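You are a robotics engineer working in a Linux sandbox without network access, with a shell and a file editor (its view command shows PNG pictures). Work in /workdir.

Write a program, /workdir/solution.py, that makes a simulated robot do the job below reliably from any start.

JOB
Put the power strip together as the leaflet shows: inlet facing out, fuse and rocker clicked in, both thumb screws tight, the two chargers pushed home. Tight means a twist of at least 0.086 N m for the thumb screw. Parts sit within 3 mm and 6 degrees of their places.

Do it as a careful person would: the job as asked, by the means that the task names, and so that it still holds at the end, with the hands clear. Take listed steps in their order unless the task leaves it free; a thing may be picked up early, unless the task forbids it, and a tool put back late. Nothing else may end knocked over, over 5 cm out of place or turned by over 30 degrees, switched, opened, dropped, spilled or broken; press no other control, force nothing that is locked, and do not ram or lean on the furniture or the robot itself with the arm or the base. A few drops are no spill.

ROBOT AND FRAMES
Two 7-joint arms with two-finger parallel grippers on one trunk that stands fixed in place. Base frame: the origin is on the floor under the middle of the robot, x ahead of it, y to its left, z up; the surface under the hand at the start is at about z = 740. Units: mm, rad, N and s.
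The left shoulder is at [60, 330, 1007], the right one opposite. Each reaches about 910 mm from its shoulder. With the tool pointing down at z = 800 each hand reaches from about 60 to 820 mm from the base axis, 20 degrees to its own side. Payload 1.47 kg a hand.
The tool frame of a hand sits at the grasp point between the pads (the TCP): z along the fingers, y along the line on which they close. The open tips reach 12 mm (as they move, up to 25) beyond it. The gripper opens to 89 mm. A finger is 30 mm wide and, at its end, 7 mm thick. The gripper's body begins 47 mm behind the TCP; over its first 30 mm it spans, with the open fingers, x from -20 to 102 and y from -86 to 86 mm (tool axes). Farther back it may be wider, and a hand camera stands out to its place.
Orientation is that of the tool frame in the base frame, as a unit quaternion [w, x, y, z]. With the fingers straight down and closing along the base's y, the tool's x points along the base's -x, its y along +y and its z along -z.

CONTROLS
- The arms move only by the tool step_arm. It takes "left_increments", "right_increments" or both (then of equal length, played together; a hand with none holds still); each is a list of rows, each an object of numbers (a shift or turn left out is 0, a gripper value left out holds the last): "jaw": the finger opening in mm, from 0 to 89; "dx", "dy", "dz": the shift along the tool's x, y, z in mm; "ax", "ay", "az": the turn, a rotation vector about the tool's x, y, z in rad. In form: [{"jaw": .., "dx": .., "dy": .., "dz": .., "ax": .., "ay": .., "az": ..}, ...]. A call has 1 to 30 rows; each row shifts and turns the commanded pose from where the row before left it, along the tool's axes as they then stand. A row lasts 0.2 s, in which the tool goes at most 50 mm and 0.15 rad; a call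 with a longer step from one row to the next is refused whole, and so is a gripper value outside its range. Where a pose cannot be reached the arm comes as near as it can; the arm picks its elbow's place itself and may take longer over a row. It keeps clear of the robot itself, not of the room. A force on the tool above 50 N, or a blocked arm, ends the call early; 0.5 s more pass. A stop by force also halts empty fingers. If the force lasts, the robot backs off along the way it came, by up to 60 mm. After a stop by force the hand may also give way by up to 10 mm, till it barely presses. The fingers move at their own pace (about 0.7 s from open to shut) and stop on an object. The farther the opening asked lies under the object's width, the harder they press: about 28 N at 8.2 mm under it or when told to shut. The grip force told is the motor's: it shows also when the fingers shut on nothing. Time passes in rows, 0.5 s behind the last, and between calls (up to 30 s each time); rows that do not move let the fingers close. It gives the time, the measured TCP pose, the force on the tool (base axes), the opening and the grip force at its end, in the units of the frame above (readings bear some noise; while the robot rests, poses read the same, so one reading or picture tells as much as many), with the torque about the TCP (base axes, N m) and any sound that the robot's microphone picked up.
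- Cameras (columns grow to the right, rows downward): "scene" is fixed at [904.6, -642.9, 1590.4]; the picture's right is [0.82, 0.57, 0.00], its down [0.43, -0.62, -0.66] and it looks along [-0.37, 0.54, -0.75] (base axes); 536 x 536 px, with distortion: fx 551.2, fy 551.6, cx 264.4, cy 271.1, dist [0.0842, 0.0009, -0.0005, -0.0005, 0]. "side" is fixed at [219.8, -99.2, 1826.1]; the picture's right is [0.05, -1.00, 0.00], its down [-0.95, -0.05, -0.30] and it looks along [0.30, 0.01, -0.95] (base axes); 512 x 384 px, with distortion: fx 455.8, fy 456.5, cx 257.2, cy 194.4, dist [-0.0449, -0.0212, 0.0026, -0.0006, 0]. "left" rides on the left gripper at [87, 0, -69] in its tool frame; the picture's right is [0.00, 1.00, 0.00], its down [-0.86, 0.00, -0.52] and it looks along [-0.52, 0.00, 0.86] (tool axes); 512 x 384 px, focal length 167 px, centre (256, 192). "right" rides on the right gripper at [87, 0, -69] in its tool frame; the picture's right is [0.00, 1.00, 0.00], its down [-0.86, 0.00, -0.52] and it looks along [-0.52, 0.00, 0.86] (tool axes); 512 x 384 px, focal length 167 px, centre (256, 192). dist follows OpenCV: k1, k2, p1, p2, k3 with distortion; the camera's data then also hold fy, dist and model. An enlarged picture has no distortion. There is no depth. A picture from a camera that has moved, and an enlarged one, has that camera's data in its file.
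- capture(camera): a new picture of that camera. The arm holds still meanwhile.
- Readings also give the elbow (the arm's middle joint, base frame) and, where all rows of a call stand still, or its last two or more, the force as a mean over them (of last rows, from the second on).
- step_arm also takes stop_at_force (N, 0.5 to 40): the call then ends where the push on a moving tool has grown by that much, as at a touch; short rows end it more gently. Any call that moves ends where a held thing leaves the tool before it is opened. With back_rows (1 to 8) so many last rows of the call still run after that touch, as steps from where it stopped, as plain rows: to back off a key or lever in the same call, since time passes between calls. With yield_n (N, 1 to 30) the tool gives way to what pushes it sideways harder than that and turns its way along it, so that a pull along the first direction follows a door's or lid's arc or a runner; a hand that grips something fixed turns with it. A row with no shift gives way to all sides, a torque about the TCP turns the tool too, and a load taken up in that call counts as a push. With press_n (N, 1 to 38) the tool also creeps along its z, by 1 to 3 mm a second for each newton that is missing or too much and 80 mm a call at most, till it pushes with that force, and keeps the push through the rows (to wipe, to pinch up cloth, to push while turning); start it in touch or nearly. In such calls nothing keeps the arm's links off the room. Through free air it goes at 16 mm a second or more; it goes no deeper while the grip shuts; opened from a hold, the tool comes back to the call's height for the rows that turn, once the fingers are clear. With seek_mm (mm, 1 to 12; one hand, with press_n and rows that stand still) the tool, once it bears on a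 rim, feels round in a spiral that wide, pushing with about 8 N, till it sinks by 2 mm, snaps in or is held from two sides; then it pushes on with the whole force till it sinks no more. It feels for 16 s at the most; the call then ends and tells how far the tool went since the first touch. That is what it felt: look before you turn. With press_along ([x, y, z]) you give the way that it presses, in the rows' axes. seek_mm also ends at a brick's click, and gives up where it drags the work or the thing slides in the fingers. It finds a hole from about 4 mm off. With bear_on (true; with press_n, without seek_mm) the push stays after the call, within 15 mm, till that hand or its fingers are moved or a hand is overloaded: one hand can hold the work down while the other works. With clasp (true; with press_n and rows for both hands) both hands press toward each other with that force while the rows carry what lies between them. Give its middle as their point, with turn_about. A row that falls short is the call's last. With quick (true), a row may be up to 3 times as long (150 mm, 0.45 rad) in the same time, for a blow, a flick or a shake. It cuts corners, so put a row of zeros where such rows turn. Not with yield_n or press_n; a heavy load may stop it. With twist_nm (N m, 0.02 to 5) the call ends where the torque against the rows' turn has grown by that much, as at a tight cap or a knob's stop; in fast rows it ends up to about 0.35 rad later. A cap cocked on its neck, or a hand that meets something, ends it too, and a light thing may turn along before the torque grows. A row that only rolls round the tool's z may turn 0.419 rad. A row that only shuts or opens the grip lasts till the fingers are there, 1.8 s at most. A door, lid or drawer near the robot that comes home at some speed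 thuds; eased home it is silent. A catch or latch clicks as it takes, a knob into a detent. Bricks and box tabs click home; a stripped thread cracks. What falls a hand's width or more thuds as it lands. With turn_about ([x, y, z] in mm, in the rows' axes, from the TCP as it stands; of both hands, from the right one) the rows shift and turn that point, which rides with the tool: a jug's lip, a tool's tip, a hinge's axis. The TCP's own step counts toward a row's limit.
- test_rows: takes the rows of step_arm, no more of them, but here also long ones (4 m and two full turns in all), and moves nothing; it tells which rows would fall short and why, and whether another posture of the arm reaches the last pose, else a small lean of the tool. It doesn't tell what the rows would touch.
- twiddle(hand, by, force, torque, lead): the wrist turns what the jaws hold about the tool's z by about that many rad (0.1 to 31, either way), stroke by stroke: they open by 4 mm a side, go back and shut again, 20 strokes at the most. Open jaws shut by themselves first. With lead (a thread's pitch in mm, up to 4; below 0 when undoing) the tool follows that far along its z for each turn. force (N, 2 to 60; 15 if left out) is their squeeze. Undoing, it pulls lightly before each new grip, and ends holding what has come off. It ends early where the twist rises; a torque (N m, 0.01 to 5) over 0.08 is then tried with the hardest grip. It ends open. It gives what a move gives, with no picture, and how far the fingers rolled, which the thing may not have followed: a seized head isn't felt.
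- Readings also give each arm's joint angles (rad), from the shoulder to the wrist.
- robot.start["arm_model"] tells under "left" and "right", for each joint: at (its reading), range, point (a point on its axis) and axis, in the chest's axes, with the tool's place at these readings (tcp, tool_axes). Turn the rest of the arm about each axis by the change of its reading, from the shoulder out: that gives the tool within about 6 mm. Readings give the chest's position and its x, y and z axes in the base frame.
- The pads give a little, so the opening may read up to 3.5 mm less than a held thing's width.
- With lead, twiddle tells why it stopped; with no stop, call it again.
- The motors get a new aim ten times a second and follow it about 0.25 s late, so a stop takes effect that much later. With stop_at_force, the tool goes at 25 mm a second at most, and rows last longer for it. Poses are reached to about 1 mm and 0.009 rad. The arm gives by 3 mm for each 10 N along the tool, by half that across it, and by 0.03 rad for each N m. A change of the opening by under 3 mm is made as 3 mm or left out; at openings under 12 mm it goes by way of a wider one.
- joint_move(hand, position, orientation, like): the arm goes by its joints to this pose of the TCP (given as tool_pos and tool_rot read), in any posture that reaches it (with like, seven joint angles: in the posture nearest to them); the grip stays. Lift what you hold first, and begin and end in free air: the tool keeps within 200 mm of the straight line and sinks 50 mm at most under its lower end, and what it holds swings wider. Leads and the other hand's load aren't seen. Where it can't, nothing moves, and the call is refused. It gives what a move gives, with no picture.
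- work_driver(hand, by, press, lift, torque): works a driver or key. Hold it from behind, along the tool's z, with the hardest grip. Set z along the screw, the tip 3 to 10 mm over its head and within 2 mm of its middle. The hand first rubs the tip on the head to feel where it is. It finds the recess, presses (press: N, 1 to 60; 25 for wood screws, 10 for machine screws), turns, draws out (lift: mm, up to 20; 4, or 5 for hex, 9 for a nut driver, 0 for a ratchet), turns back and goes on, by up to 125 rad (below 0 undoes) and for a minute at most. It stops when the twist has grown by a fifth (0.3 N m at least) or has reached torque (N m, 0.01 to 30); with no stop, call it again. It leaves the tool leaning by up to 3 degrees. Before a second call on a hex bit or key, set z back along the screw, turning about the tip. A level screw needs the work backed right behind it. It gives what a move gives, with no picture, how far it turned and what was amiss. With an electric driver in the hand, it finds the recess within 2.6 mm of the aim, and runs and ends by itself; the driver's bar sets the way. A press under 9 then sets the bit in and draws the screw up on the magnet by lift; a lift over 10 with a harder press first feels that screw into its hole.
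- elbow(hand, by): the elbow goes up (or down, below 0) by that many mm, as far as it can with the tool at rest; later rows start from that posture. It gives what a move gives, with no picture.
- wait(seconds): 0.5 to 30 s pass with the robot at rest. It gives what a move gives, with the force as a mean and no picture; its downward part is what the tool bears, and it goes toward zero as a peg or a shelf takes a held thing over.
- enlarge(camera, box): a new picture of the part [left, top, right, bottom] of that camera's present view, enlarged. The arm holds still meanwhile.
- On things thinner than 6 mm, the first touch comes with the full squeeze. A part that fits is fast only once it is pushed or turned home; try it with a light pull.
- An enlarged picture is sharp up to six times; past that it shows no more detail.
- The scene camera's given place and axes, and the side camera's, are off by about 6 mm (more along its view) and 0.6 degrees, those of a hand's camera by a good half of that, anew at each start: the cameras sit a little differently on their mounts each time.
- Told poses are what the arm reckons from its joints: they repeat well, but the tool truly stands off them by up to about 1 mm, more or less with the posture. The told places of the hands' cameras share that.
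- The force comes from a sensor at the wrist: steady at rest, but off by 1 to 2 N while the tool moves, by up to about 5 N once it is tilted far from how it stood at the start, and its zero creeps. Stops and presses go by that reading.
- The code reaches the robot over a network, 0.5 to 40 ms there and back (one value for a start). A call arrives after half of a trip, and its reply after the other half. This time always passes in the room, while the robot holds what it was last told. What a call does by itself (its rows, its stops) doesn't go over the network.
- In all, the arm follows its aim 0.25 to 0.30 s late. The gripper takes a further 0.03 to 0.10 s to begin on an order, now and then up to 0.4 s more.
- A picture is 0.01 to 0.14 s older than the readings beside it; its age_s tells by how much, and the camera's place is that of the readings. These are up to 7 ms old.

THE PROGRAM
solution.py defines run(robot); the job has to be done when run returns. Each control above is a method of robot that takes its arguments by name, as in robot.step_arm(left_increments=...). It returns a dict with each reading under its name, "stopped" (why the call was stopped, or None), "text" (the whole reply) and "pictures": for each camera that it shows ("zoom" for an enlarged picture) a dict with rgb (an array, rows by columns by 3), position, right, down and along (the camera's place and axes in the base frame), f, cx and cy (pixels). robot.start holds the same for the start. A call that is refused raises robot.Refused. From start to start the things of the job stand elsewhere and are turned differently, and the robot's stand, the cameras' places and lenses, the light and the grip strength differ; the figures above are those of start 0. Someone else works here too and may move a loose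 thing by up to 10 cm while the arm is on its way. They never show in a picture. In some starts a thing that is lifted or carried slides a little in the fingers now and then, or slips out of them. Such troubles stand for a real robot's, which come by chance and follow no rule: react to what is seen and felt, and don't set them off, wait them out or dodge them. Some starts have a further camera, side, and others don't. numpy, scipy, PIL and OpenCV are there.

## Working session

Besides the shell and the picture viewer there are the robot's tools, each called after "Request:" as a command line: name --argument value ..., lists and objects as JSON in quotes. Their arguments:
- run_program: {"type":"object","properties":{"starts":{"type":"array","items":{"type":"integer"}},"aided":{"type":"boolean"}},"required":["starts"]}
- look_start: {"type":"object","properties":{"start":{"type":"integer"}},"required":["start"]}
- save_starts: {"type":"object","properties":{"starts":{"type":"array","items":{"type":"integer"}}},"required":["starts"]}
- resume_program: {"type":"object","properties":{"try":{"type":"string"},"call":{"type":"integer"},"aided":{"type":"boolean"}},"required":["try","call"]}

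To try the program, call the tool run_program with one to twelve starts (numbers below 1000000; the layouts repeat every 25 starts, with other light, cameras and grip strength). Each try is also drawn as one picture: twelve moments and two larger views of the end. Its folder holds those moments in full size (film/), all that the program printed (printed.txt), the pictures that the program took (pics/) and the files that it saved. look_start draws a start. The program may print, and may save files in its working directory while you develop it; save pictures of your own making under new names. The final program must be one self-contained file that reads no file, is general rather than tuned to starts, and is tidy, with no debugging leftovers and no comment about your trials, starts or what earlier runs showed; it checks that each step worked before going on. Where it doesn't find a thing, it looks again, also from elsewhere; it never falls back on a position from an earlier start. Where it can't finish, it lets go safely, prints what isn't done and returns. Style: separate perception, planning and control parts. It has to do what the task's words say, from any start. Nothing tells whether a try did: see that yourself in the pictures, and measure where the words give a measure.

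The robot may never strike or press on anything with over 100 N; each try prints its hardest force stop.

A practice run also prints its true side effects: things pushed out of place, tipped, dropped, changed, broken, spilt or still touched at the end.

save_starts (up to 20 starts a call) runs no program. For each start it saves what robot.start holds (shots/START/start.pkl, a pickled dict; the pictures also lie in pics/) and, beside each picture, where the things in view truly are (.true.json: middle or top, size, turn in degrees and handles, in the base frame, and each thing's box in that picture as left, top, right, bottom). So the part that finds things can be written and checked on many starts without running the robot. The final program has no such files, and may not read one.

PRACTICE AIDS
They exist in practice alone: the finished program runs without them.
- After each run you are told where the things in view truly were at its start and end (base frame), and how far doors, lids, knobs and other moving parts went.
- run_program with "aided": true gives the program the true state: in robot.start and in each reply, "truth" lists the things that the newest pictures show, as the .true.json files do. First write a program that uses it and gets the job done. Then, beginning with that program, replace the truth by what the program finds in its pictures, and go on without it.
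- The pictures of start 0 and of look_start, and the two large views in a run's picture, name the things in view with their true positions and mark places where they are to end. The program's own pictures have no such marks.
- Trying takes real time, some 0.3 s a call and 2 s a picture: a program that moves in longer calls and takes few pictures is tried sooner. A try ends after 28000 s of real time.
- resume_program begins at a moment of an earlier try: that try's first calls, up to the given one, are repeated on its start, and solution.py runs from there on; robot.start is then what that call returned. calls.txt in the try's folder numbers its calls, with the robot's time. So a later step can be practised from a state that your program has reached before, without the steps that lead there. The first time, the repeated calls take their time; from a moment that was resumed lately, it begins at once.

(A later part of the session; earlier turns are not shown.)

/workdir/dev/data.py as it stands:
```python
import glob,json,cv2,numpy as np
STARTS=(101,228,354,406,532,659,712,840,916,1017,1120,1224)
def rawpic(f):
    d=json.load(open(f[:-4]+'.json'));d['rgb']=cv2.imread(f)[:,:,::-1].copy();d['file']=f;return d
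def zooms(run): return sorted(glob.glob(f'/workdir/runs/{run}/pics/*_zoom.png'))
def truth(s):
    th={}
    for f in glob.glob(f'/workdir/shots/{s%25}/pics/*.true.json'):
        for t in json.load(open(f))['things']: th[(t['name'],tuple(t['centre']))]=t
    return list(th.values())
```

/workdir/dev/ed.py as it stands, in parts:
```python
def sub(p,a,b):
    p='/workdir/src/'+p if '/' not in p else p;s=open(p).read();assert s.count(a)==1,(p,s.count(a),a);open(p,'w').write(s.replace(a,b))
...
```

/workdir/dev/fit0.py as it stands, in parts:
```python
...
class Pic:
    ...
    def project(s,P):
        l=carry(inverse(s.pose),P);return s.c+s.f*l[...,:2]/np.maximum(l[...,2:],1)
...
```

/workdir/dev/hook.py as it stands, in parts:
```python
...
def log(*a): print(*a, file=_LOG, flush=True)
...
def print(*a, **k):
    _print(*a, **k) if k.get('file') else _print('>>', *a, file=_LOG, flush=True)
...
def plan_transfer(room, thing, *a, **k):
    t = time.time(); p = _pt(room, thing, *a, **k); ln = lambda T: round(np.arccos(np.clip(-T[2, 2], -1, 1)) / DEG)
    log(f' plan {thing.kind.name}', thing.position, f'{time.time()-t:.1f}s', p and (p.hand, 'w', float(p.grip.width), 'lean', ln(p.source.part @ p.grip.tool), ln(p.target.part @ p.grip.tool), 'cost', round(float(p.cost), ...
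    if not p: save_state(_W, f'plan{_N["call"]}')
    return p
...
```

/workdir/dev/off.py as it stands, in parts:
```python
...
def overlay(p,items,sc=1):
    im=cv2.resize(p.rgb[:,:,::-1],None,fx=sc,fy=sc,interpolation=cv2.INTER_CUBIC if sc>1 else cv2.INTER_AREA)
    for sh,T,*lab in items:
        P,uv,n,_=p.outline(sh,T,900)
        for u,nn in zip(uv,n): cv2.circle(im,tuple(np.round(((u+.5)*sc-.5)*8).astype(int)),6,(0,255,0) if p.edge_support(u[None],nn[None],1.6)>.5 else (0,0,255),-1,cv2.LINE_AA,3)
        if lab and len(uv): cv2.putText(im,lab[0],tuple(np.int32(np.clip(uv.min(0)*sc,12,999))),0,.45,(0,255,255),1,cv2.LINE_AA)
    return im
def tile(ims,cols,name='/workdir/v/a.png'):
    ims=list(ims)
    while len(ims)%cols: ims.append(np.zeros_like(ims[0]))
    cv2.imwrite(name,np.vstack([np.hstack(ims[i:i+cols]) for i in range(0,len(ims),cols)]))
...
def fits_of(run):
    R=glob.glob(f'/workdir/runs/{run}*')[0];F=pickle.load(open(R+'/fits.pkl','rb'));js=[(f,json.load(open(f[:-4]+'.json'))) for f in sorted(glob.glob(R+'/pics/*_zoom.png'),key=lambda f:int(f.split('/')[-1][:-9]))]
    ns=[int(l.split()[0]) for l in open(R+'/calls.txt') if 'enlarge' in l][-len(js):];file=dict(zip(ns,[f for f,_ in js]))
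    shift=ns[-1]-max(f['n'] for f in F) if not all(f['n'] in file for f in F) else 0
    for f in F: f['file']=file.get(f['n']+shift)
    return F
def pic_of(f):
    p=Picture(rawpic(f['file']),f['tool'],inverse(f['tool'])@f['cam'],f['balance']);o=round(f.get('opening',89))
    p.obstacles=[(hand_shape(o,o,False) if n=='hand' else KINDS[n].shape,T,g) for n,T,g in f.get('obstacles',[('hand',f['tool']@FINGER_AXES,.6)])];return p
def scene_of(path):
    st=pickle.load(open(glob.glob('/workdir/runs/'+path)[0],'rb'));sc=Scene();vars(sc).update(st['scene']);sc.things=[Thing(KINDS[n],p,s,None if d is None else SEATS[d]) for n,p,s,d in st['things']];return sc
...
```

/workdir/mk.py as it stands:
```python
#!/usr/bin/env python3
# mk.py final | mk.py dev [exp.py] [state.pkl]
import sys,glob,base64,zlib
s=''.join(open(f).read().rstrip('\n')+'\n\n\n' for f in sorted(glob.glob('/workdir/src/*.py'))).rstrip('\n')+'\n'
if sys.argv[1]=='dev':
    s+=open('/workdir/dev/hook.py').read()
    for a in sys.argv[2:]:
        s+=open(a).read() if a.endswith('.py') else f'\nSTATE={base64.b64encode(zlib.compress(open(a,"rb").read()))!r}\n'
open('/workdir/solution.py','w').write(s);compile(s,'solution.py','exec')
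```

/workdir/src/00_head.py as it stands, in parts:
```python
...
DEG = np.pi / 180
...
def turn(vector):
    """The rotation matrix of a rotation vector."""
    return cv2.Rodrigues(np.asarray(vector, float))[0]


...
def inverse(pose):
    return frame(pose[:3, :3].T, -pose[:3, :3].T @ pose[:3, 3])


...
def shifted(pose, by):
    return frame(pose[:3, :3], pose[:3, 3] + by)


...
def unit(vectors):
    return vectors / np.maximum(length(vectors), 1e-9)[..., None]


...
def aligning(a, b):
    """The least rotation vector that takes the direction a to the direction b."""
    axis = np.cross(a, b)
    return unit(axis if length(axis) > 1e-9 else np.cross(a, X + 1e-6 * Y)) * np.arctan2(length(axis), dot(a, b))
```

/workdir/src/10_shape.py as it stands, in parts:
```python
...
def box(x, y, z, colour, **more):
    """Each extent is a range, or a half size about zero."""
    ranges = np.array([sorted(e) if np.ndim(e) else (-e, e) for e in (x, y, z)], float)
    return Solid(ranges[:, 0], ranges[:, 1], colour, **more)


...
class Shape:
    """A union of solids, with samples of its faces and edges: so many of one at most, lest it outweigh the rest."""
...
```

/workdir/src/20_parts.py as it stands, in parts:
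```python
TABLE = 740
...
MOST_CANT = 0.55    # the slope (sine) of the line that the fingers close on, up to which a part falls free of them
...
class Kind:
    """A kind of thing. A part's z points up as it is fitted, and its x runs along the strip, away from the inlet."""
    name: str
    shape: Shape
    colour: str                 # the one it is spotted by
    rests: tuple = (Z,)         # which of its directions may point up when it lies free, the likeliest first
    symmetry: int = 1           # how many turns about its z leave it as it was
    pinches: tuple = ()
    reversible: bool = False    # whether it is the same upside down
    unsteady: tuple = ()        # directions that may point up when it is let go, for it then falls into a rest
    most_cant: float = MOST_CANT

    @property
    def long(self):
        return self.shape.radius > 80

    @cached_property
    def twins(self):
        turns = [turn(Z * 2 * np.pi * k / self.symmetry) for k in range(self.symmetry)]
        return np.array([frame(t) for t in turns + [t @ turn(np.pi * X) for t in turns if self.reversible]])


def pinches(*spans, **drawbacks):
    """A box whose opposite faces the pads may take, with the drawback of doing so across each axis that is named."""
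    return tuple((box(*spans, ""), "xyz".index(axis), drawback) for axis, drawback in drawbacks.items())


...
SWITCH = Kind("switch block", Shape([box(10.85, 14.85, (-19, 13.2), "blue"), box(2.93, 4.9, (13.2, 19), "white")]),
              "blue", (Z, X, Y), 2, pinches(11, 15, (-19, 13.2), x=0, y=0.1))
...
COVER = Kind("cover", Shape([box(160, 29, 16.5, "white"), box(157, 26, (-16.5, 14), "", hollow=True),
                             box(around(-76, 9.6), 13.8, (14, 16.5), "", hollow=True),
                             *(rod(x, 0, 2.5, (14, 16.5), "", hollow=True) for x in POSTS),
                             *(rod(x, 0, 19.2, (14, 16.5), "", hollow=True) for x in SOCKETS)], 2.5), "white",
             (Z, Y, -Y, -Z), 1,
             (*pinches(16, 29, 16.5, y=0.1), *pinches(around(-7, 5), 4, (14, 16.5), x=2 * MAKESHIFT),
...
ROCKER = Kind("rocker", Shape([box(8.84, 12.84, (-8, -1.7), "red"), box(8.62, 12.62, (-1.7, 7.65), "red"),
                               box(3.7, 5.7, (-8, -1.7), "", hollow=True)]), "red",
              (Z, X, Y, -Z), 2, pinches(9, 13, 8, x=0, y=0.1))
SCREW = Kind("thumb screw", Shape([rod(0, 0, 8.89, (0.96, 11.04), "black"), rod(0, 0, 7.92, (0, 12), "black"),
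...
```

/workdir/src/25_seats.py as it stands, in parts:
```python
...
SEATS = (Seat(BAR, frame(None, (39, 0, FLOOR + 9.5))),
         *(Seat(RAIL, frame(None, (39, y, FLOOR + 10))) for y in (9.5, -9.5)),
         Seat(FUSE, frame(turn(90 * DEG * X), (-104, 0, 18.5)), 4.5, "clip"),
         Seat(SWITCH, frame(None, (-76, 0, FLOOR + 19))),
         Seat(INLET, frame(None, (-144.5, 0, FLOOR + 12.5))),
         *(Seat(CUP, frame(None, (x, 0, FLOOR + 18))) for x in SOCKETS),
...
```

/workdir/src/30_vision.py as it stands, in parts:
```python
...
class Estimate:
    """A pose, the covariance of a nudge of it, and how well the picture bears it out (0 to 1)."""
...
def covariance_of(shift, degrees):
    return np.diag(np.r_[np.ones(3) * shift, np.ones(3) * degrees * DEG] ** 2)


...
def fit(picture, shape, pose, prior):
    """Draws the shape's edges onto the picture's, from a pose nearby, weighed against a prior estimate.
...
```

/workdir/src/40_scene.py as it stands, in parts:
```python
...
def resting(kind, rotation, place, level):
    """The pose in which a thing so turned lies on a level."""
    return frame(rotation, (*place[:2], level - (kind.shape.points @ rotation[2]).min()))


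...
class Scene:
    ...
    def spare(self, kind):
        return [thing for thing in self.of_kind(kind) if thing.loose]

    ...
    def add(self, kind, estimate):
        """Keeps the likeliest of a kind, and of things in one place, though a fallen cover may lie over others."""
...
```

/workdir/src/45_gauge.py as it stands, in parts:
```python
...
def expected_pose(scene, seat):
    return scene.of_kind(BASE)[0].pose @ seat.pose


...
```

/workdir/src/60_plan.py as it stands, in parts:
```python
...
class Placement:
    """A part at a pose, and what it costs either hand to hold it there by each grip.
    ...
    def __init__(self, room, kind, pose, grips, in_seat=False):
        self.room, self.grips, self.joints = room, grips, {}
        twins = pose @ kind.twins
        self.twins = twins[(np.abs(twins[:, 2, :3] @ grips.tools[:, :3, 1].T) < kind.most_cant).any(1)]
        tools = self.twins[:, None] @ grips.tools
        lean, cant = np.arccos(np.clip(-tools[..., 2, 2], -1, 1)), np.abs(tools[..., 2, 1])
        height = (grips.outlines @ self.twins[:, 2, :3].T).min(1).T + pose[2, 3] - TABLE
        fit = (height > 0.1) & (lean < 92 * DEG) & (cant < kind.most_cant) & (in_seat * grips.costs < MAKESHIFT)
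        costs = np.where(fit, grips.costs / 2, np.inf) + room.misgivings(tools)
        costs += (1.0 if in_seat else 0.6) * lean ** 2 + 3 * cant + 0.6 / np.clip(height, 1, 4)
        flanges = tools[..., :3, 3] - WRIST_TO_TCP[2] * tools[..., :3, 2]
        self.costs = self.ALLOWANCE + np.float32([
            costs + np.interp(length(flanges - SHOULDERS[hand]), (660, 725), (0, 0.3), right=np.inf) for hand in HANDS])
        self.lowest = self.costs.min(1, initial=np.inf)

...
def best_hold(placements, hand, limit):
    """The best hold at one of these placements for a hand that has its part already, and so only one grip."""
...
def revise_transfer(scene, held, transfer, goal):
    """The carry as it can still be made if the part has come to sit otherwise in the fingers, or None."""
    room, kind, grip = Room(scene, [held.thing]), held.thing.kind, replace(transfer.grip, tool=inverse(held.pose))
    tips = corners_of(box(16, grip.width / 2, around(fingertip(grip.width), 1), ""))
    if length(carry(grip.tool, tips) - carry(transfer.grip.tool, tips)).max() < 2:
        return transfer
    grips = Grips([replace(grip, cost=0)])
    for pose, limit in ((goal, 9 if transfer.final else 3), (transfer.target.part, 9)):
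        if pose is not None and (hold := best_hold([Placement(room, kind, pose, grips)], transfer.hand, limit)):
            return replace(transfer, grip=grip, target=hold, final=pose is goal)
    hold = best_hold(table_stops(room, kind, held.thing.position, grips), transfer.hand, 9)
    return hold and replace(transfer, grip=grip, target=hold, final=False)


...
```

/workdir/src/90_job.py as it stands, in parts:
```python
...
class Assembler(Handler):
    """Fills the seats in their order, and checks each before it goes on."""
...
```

```bash
cd /workdir && cat > exp/lean.py <<'E'
# practice only: switch, cover and rocker alone; the rocker has to go in with the camera low
_pi = Placement.__init__
def _pi2(s, room, kind, pose, grips, in_seat=False):
    _pi(s, room, kind, pose, grips, in_seat)
    if in_seat and kind is ROCKER:
        tools = s.twins[:, None] @ grips.tools
        s.costs = s.costs + np.float32(np.where(-tools[..., 2, :3] @ [-.68, 0, .73] > 0.4, np.inf, 0)); s.lowest = s.costs.min(1, initial=np.inf)
Placement.__init__ = _pi2
_os = Assembler.open_seats
Assembler.open_seats = lambda s: [a for a in _os(s) if a.kind in (SWITCH, COVER, ROCKER)]
MOST_TROUBLES = 2
def _truth(r):
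    T = r.get('truth') or []
    if _W.held and _W.held.thing.kind is ROCKER:
        log('  TRUE', [(t['name'], t.get('centre'), t.get('yaw'), t.get('tilt')) for t in (T.get('things', []) if isinstance(T, dict) else T) if 'rocker' in t['name'] or 'cover' in t['name']])
E
./mk.py dev exp/lean.py
```

```text
(no output)
```

Request:
run_program --starts '[1601,1588,1589]' --aided true

```text
start 1601: the program ran to its end; ended at 336 s after 268 calls; force stops 0; side effects: none; picture: runs/040_start1601/film.png
truly, at the start (base frame, mm): copper earth bar middle [682.0, 200.0, 757.0], turned -84.0 degrees; brass contact rail middle [791.0, 61.0, 750.0], turned 3.0 degrees; brass contact rail middle [763.0, 190.0, 758.0], turned -90.0 degrees; mains inlet middle [558.0, 79.0, 752.0], turned 98.0 degrees; switch block middle [619.0, -157.0, 759.0], turned 83.0 degrees; socket cup middle [623.0, -449.0, 758.0], turned 104.0 degrees; socket cup middle [745.0, -458.0, 758.0], turned -77.0 degrees; socket cup middle [693.0, -546.0, 758.0], turned 160.0 degrees; socket cup middle [592.0, -525.0, 758.0], turned 27.0 degrees; strip cover middle [818.0, -175.0, 756.0], turned -104.0 degrees; cartridge fuse middle [581.0, -198.0, 743.0], turned -81.0 degrees; red rocker middle [557.0, -240.0, 748.0], turned -129.0 degrees; thumb screw middle [529.0, 191.0, 749.0], turned 64.0 degrees; thumb screw middle [620.0, -49.0, 749.0], turned -83.0 degrees; green charger middle [855.0, 166.0, 758.0], turned 53.0 degrees; yellow charger middle [607.0, 12.0, 758.0], turned -155.0 degrees
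truly, at the end (base frame, mm): copper earth bar middle [682.0, 200.0, 757.0], turned -84.0 degrees; brass contact rail middle [791.0, 61.0, 750.0], turned 3.0 degrees; brass contact rail middle [763.0, 190.0, 758.0], turned -90.0 degrees; mains inlet middle [558.0, 79.0, 752.0], turned 98.0 degrees; switch block middle [685.0, -54.0, 772.0], turned -90.0 degrees; socket cup middle [623.0, -449.0, 758.0], turned 104.0 degrees; socket cup middle [745.0, -458.0, 758.0], turned -77.0 degrees; socket cup middle [693.0, -546.0, 758.0], turned 160.0 degrees; socket cup middle [592.0, -525.0, 758.0], turned 27.0 degrees; strip cover middle [685.0, -131.0, 775.0], turned -90.0 degrees; cartridge fuse middle [581.0, -198.0, 743.0], turned -81.0 degrees; red rocker middle [791.0, 4.0, 749.0], turned 75.0 degrees; thumb screw middle [529.0, 191.0, 749.0], turned 64.0 degrees; thumb screw middle [620.0, -49.0, 749.0], turned -83.0 degrees; green charger middle [855.0, 166.0, 758.0], turned 53.0 degrees; yellow charger middle [607.0, 12.0, 758.0], turned -155.0 degrees

start 1588: the program ran to its end; ended at 221 s after 233 calls; force stops 0; side effects: none; picture: runs/040_start1588/film.png
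truly, at the start (base frame, mm): copper earth bar middle [625.0, 290.0, 757.0], turned -90.0 degrees; brass contact rail middle [652.0, 329.0, 758.0], turned 87.0 degrees; brass contact rail middle [686.0, 164.0, 750.0], turned -178.0 degrees; mains inlet middle [483.0, 287.0, 752.0], turned -9.0 degrees; switch block middle [474.0, 351.0, 759.0], turned -48.0 degrees; socket cup middle [529.0, -89.0, 758.0], turned 89.0 degrees; socket cup middle [543.0, -395.0, 758.0], turned -175.0 degrees; socket cup middle [540.0, -268.0, 758.0], turned 108.0 degrees; socket cup middle [689.0, -298.0, 758.0], turned -85.0 degrees; strip cover middle [731.0, -84.0, 756.0], turned -90.0 degrees; cartridge fuse middle [520.0, -30.0, 753.0], turned -90.0 degrees; red rocker middle [520.0, 53.0, 748.0], turned -62.0 degrees; thumb screw middle [534.0, 410.0, 749.0], turned 49.0 degrees; thumb screw middle [776.0, 297.0, 749.0], turned -56.0 degrees; green charger middle [489.0, 126.0, 758.0], turned 70.0 degrees; yellow charger middle [606.0, 475.0, 758.0], turned -114.0 degrees
truly, at the end (base frame, mm): copper earth bar middle [625.0, 290.0, 757.0], turned -90.0 degrees; brass contact rail middle [652.0, 329.0, 758.0], turned 87.0 degrees; brass contact rail middle [686.0, 164.0, 750.0], turned -178.0 degrees; mains inlet middle [483.0, 287.0, 752.0], turned -9.0 degrees; switch block middle [634.0, 46.0, 772.0], turned 90.0 degrees; socket cup middle [529.0, -89.0, 758.0], turned 89.0 degrees; socket cup middle [543.0, -395.0, 758.0], turned -175.0 degrees; socket cup middle [540.0, -268.0, 758.0], turned 108.0 degrees; socket cup middle [689.0, -298.0, 758.0], turned -85.0 degrees; strip cover middle [634.0, -30.0, 775.0], turned -90.0 degrees; cartridge fuse middle [520.0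, -30.0, 753.0], turned -90.0 degrees; red rocker middle [634.0, 46.0, 793.0], turned -91.0 degrees; thumb screw middle [534.0, 410.0, 749.0], turned 49.0 degrees; thumb screw middle [776.0, 297.0, 749.0], turned -56.0 degrees; green charger middle [489.0, 126.0, 758.0], turned 70.0 degrees; yellow charger middle [606.0, 475.0, 758.0], turned -114.0 degrees

start 1589: the program ran to its end; ended at 273 s after 219 calls; force stops 0; side effects: none; picture: runs/040_start1589/film.png
truly, at the start (base frame, mm): copper earth bar middle [524.0, 185.0, 757.0], turned -90.0 degrees; brass contact rail middle [367.0, 64.0, 750.0], turned -97.0 degrees; brass contact rail middle [611.0, 135.0, 758.0], turned 94.0 degrees; mains inlet middle [373.0, -285.0, 752.0], turned -14.0 degrees; switch block middle [470.0, -312.0, 759.0], turned 109.0 degrees; socket cup middle [432.0, -455.0, 758.0], turned 6.0 degrees; socket cup middle [559.0, -561.0, 758.0], turned -5.0 degrees; socket cup middle [449.0, -248.0, 758.0], turned -38.0 degrees; socket cup middle [501.0, -429.0, 758.0], turned -129.0 degrees; strip cover middle [640.0, -137.0, 756.0], turned -95.0 degrees; cartridge fuse middle [414.0, -53.0, 743.0], turned -84.0 degrees; red rocker middle [462.0, -83.0, 748.0], turned -144.0 degrees; thumb screw middle [529.0, 311.0, 749.0], turned -94.0 degrees; thumb screw middle [705.0, 55.0, 749.0], turned 120.0 degrees; green charger middle [429.0, 312.0, 758.0], turned 12.0 degrees; yellow charger middle [390.0, 225.0, 758.0], turned 94.0 degrees
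truly, at the end (base frame, mm): copper earth bar middle [524.0, 185.0, 757.0], turned -90.0 degrees; brass contact rail middle [367.0, 64.0, 750.0], turned -97.0 degrees; brass contact rail middle [611.0, 135.0, 758.0], turned 94.0 degrees; mains inlet middle [373.0, -285.0, 752.0], turned -14.0 degrees; switch block middle [535.0, -55.0, 772.0], turned -90.0 degrees; socket cup middle [432.0, -455.0, 758.0], turned 6.0 degrees; socket cup middle [559.0, -561.0, 758.0], turned -5.0 degrees; socket cup middle [449.0, -248.0, 758.0], turned -38.0 degrees; socket cup middle [501.0, -429.0, 758.0], turned -129.0 degrees; strip cover middle [535.0, -131.0, 775.0], turned -90.0 degrees; cartridge fuse middle [414.0, -53.0, 743.0], turned -84.0 degrees; red rocker middle [535.0, -55.0, 793.0], turned 90.0 degrees; thumb screw middle [529.0, 311.0, 749.0], turned -94.0 degrees; thumb screw middle [705.0, 55.0, 749.0], turned 120.0 degrees; green charger middle [429.0, 312.0, 758.0], turned 12.0 degrees; yellow charger middle [390.0, 225.0, 758.0], turned 94.0 degrees
```

```bash
cd /workdir && for r in 040_start1601 040_start1588 040_start1589; do echo "## $r"; awk '/^STEP 11/{s=1} s' runs/$r/log.txt | grep -B5 -A2 --no-group-separator -E "^  high" | grep -E "plan|held|locate|high|first touch|TRUE" | sed -E "s/\{'press_n.*\} //; s/seen.* at/at/; s/ w 18.*touch//; s/'//g" | cut -c1-130 | head -20; done
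```

```text
## 040_start1601
  fit#200 locate cover e0.90 c0.89 at [ 686.16 -130.85  775.96] 0.90/0.90
  TRUE [(strip cover, [686.0, -130.0, 775.0], -90.0, 0), (red rocker, [687.0, -55.0, 804.0], -90.0, 1)]
  fit#202 held rocker e0.84 c1.00 at [685.95 -55.34 805.04] 0.84/0.84
  high 5.75
  #204 t203.8 step l n2 j [678.8 -55.5 829.2] F [-1.   2.1  9.6]: [1.1, -0.2, -0.6]
  high 4.89
  TRUE [(strip cover, [685.0, -131.0, 775.0], -90.0, 0), (red rocker, [687.0, -54.0, 816.0], -89.0, 3)]
  fit#208 locate cover e0.93 c0.90 at [ 685.34 -131.28  776.03] 0.93/0.93
  TRUE [(strip cover, [685.0, -131.0, 775.0], -90.0, 0), (red rocker, [686.0, -55.0, 804.0], -90.0, 2)]
  fit#210 held rocker e0.85 c1.00 at [685.12 -55.49 805.18] 0.85/0.85
  high 5.6
  #212 t227.2 step l n2 j [675.3 -55.3 829.6] F [0.9 0.7 8.2]: [-1.9, 0.1, -0.2]
  high 5.4
  TRUE [(strip cover, [685.0, -131.0, 775.0], -90.0, 0), (red rocker, [682.0, -56.0, 817.0], -90.0, 4)]
  fit#216 locate cover e0.96 c0.89 at [ 685.03 -131.53  776.13] 0.96/0.96
  TRUE [(strip cover, [685.0, -131.0, 775.0], -90.0, 0), (red rocker, [686.0, -55.0, 804.0], -90.0, 2)]
  fit#218 held rocker e0.80 c1.00 at [684.96 -55.61 805.13] 0.80/0.84
  high 5.55
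  #220 t250.9 step l n2 j [678.7 -55.9 829.1] F [1.1 6.1 8.1]: [0.7, -0.2, -0.4]
  high 4.93
## 040_start1588
  fit#210 locate cover e0.95 c0.87 at [635.04 -28.1  776.13] 0.95/0.95
  TRUE [(strip cover, [635.0, -29.0, 775.0], -90.0, 0), (red rocker, [637.0, 47.0, 804.0], -90.0, 1)]
  fit#212 held rocker e0.82 c1.00 at [634.73  47.74 805.95] 0.82/0.86
  high 5.71
  #214 t189.6 step r n2 j [625.7  48.5 822.5] F [ 1.  -0.8  1. ]: [-2.4, 0.3, -5.2] stopped in row 2 (right hand): it sank and bea
  high 0.57
## 040_start1589
  fit#188 locate cover e0.84 c0.90 at [ 534.83 -129.61  775.37] 0.84/0.84
  TRUE [(strip cover, [535.0, -129.0, 775.0], -90.0, 0), (red rocker, [534.0, -54.0, 804.0], 91.0, 1)]
  fit#190 held rocker e0.89 c1.00 at [534.71 -53.92 804.78] 0.89/0.95
  high 5.39
  #192 t231.2 step r n2 j [544.2 -53.5 826.9] F [ 0.  -3.1 10.1]: [-1.2, 0.3, -0.8]
  high 4.42
  TRUE [(strip cover, [535.0, -130.0, 775.0], -90.0, 0), (red rocker, [529.0, -52.0, 819.0], 90.0, 4)]
  fit#196 locate cover e0.80 c0.90 at [ 534.39 -129.76  775.37] 0.80/0.80
  TRUE [(strip cover, [535.0, -130.0, 775.0], -90.0, 0), (red rocker, [534.0, -54.0, 805.0], 91.0, 1)]
  fit#198 held rocker e0.90 c1.00 at [534.54 -53.48 805.41] 0.90/0.92
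  high 5.45
  #200 t245.6 step r n2 j [546.2 -55.5 822.6] F [-0.3  0.   1.8]: [1.3, -2.0, -5.7] stopped in row 2 (right hand): it sank and bea
  high -0.47
```

```bash
cd /workdir && cat > dev/rock.py <<'E'
exec(open('/workdir/dev/off.py').read())
import collections
D=[]
for run in sorted(glob.glob('/workdir/runs/03[679]*')+glob.glob('/workdir/runs/040*')):
    try: F=fits_of(run.split('/')[-1])
    except Exception as e: continue
    prev=None
    for f in F:
        first=f['who']=='held' and (prev is None or prev['who'] not in ('held','locate')); prev=f
        if first: plan=inverse(f['tool'])@f['start'];k=0
        if f['who']=='held' and f['kind']=='rocker' and f['file'] and k<3:
            k+=1;f['plan']=f['tool']@plan;D.append((f,pic_of(f)))
def model(x1,y1,z1,zs,x2,y2,z2): return Shape([box(x1,y1,(z1,zs),'red'),box(x2,y2,(zs,z2),'red'),box(3.7,5.7,(z1,zs),'',hollow=True)])
def rate(sh):
    R=collections.defaultdict(list)
    for f,p in D:
        T=f['pose']
        for _ in range(3): e=fit(p,sh,T,Estimate(T,covariance_of(3,.3)));T=e.pose
        s=unit(T[:3,3]-p.eye);v=s@T[:3,:3]
        if e.edges>.72: R[int(np.degrees(np.arccos(-v[2]))>55),round(f['opening'])].append(((T-f['plan'])[:3,3]@s,e.edges))
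    return '  '.join(f'{k} n{len(r)} {np.median(r,0)[0]:.1f}±{np.std(r,0)[0]:.1f} e{np.mean(r,0)[1]:.2f}' for k,r in sorted(R.items()))
if __name__=='__main__':
  for P in [(8.84,12.84,-8,-1.7,8.62,12.62,7.65),(8.95,12.84,-8,-1.7,8.85,12.55,7.55),(8.95,12.95,-7.9,-1.7,8.9,12.9,7.2),(8.95,12.95,-7.8,-1.7,8.85,12.85,7.0)]:
    print(P,rate(model(*P)))
  print('bevel',rate(Shape([box(8.95,12.95,(-7.9,-1.7),'red'),box(9,13,(-2.5,8),'red',bevel=1.4),box(3.7,5.7,(-7.9,-1.7),'',hollow=True)])))
  ims=[]
  for f,p in [D[0],D[-1],D[-4]]:
    c=p.project(f['pose'][:3,3]).astype(int)*3;im=overlay(p,[(ROCKER.shape,f['pose'])],3);im=cv2.copyMakeBorder(im,400,400,400,400,0);ims.append(im[c[1]+400-370:c[1]+400+370,c[0]+400-260:c[0]+400+260])
  tile(ims,3)
E
OMP_NUM_THREADS=1 timeout 550 python dev/rock.py
```

```text
(8.84, 12.84, -8, -1.7, 8.62, 12.62, 7.65) (0, 18) n61 0.6±1.3 e0.90  (0, 26) n7 1.0±1.9 e0.90  (1, 18) n22 -0.3±4.1 e0.88  (1, 26) n5 -0.1±0.3 e0.90
(8.95, 12.84, -8, -1.7, 8.85, 12.55, 7.55) (0, 18) n61 0.8±1.2 e0.90  (0, 26) n7 1.7±1.5 e0.89  (1, 18) n21 -0.8±5.7 e0.82  (1, 26) n5 -0.0±0.9 e0.90
(8.95, 12.95, -7.9, -1.7, 8.9, 12.9, 7.2) (0, 18) n60 0.1±1.5 e0.88  (0, 26) n6 0.7±1.0 e0.88  (1, 18) n22 -1.3±4.3 e0.84  (1, 26) n5 -3.4±2.5 e0.84
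(8.95, 12.95, -7.8, -1.7, 8.85, 12.85, 7.0) (0, 18) n60 -1.0±1.7 e0.87  (0, 26) n6 -0.8±0.7 e0.87  (1, 18) n18 -3.0±4.5 e0.79  (1, 26) n5 0.8±0.2 e0.83
bevel (0, 18) n61 0.8±1.1 e0.95  (0, 26) n7 0.8±1.5 e0.95  (1, 18) n20 1.2±5.6 e0.91  (1, 26) n5 0.9±0.3 e0.90
```

View /workdir/v/a.png

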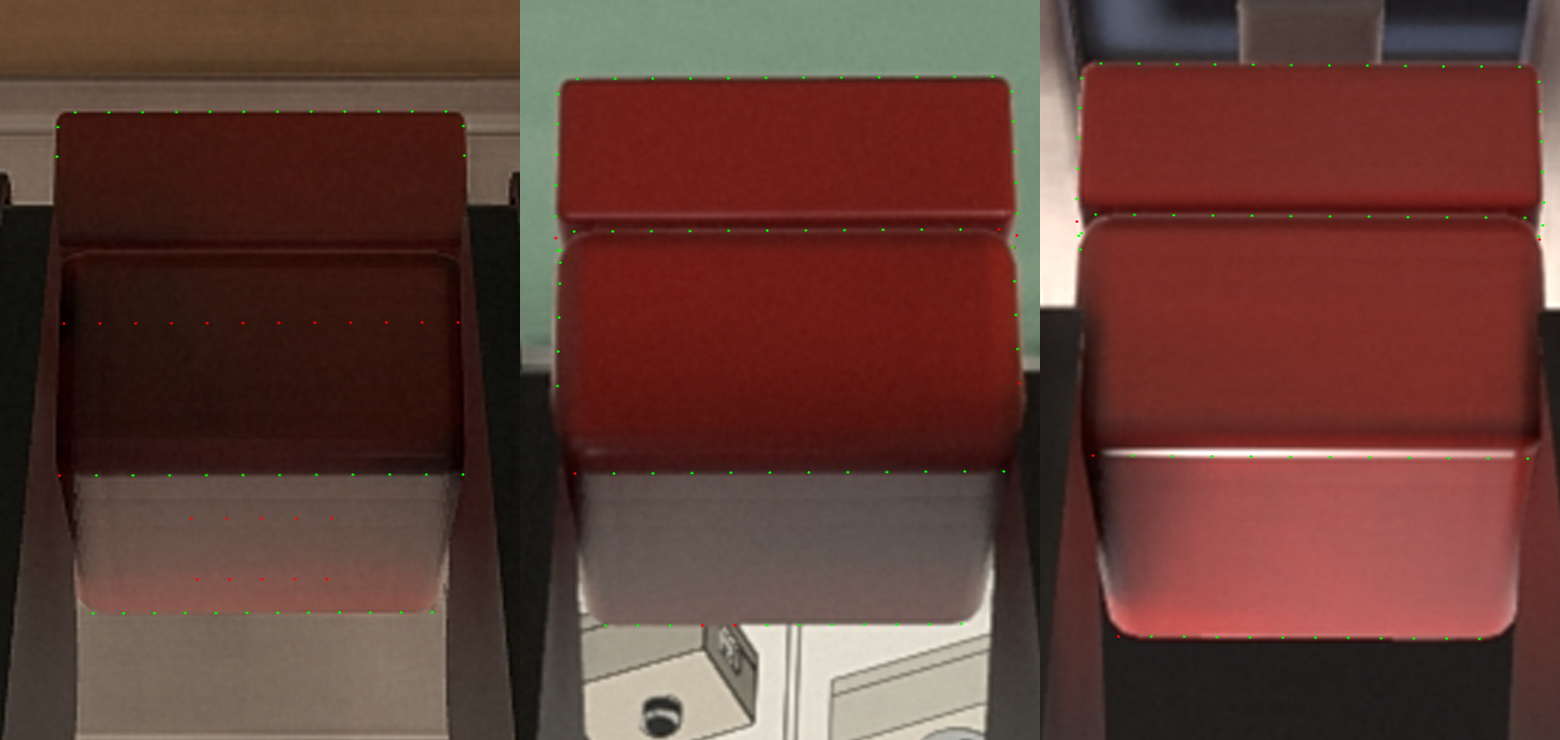

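```bash
cd /workdir && cat > /tmp/e.py <<'E'
exec(open('/workdir/dev/ed.py').read())
sub('src/20_parts.py','''    most_cant: float = MOST_CANT
''','''    most_cant: float = MOST_CANT
    lean_cost: float = 1.0      # of a hand that leans at its seat, and so can't see well enough for a snug fit
''')
sub('src/20_parts.py','(Z, X, Y, -Z), 2, pinches(9, 13, 8, x=0, y=0.1))','(Z, X, Y, -Z), 2, pinches(9, 13, 8, x=0, y=0.1), lean_cost=20)')
sub('src/60_plan.py','(1.0 if in_seat else 0.6)','(kind.lean_cost if in_seat else 0.6)')
sub('src/60_plan.py','''    for pose, limit in ((goal, 9 if transfer.final else 3), (transfer.target.part, 9)):
        if pose is not None and (hold := best_hold([Placement(room, kind, pose, grips)], transfer.hand, limit)):
            return replace(transfer, grip=grip, target=hold, final=pose is goal)
''','''    for pose, limit in [(goal, 9)] if transfer.final else [(goal, 3), (transfer.target.part, 9)]:
        final = pose is goal
        if pose is not None and (hold := best_hold([Placement(room, kind, pose, grips, final)], transfer.hand, limit)):
            return replace(transfer, grip=grip, target=hold, final=final)
''')
E
cat dev/ed.py; python /tmp/e.py; grep -n "lean_cost" src/*
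```

```text
def sub(p,a,b):
    p='/workdir/src/'+p if '/' not in p else p;s=open(p).read();assert s.count(a)==1,(p,s.count(a),a);open(p,'w').write(s.replace(a,b))
def between(p,a,b,new):
    p='/workdir/src/'+p if '/' not in p else p;s=open(p).read();i=s.index(a);j=s.index(b,i+1) if b else len(s);open(p,'w').write(s[:i]+new+s[j:])
src/20_parts.py:22:    lean_cost: float = 1.0      # of a hand that leans at its seat, and so can't see well enough for a snug fit
src/20_parts.py:108:              (Z, X, Y, -Z), 2, pinches(9, 13, 8, x=0, y=0.1), lean_cost=20)
src/60_plan.py:87:        costs += (kind.lean_cost if in_seat else 0.6) * lean ** 2 + 3 * cant + 0.6 / np.clip(height, 1, 4)
```

```bash
cd /workdir && cat > dev/rockplan.py <<'E'
exec(open('/workdir/dev/off.py').read())
seen=set();ln=lambda T:round(np.arccos(np.clip(-T[2,2],-1,1))/DEG);rng=np.random.default_rng(0)
for f in sorted(glob.glob('/workdir/runs/0[23]*/state_11.pkl'))[::-1]:
    L=int(f.split('start')[1].split('/')[0])%25
    if L in seen: continue
    sc=scene_of(f[14:])
    if not sc.spare(ROCKER): continue
    seen.add(L);t=sc.spare(ROCKER)[0];p0=t.pose;goal=shifted(expected_pose(sc,SEATS[11]),2*Z);out=[];t0=time.time()
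    for up in (None,X,Y,-Z):
        t.pose=p0 if up is None else resting(ROCKER,turn(rng.uniform(0,6.3)*Z)@turn(aligning(up,Z)),p0[:3,3],TABLE);o=[]
        for _ in range(6):
            p=plan_transfer(sc,t,goal)
            if not p: o.append('NONE');break
            o.append(f'{p.hand[0]}{ln(p.source.part@p.grip.tool)}/{ln(p.target.part@p.grip.tool)}')
            if p.final: break
            t.pose=p.target.part
        out.append(' '.join(o))
    print(L,' | '.join(out),round(time.time()-t0),flush=True)
E
OMP_NUM_THREADS=1 timeout 570 python dev/rockplan.py
```

```text
7 r15/15 | r30/60 l0/0 | r30/60 l0/0 | l30/60 r60/30 l0/0 8
1 r0/0 | r30/60 r0/0 | r30/60 r0/0 | r30/60 r60/30 r0/0 6
0 l0/0 | r0/0 r30/60 r0/0 | r30/60 r0/0 | l30/60 r30/60 r0/0 7
20 r0/0 | r30/60 r0/0 | r30/60 r0/0 | r30/60 r60/30 r0/0 6
17 l0/0 | r30/60 l0/0 | r60/30 l0/0 | l30/60 r60/30 l0/0 6
14 l0/0 | l30/60 l0/0 | l30/60 l0/0 | r30/60 r60/30 l0/0 6
13 l0/0 | l30/60 l0/0 | l30/60 l0/0 | l30/60 r60/30 l0/0 6
10 l0/0 | r30/60 l0/0 | r60/30 r0/0 | l30/60 r60/30 l0/0 5
8 r0/0 | r15/15 r30/60 l0/0 | r15/15 l60/30 l0/0 | r30/60 l30/60 l0/0 12
21 l0/0 | l30/60 l0/0 | r60/30 l0/0 | l30/60 r60/30 l0/0 5
19 l0/0 | l30/60 l0/0 | l30/60 l0/0 | r30/60 l30/60 l0/0 5
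18 l0/0 | l30/30 l30/60 l0/0 | r30/60 l0/0 | r30/60 r30/60 l0/0 10
16 l0/0 | l0/0 r30/60 l0/0 | l60/30 l0/0 | l30/60 l60/30 l0/0 8
15 r0/0 | r30/60 r0/0 | r60/30 r0/0 | r30/60 r60/30 r0/0 6
12 r0/0 | r0/0 l30/60 r0/0 | r0/0 l30/60 r0/0 | r30/60 r60/30 r0/0 11
9 l0/0 | l0/0 l30/60 l0/0 | l0/0 l60/30 l0/0 | l30/60 r30/60 l0/0 14
3 l0/0 | r0/0 l30/60 l0/0 | r0/0 r60/30 l0/0 | r60/30 l30/60 l0/0 15
11 l0/0 | l0/0 l30/60 l0/0 | l60/30 l0/0 | r45/45 l30/60 l0/0 7
22 l0/0 | l0/0 r30/60 l0/0 | l0/0 l30/60 l0/0 | l45/45 l30/60 l0/0 9
6 l0/0 | l30/60 l0/0 | r45/45 r0/0 | r30/60 l30/60 l0/0 8
5 r0/0 | r30/60 r0/0 | r30/60 r0/0 | r30/60 r60/30 r0/0 9
4 r0/0 | r0/0 l30/60 r0/0 | r0/0 r60/30 r0/0 | r30/60 r60/30 r0/0 9
2 r0/0 | r30/60 l0/0 | r60/30 l0/0 | r30/60 r60/30 l0/0 7
23 r0/0 | r30/60 r0/0 | r30/60 r0/0 | l30/60 r60/30 r0/0 6
24 l0/0 | l0/0 r30/60 l0/0 | l30/60 l0/0 | l30/60 l30/60 l0/0 6
```

```bash
cd /workdir && export OMP_NUM_THREADS=1 && ./mk.py dev && timeout 560 python dev/mock.py 101 0.02 2 2>&1 | tail -3; ./mk.py final && awk 'length>120' solution.py | wc -l && python -c "import solution" && cp solution.py old/solution_041.py && cp -r src old/src_041
```

```text
101 80s 6 ['et something on its way down', "let doesn't sit as it should", 'made out between the fingers'] ['The power strip is assembled.']
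0
```

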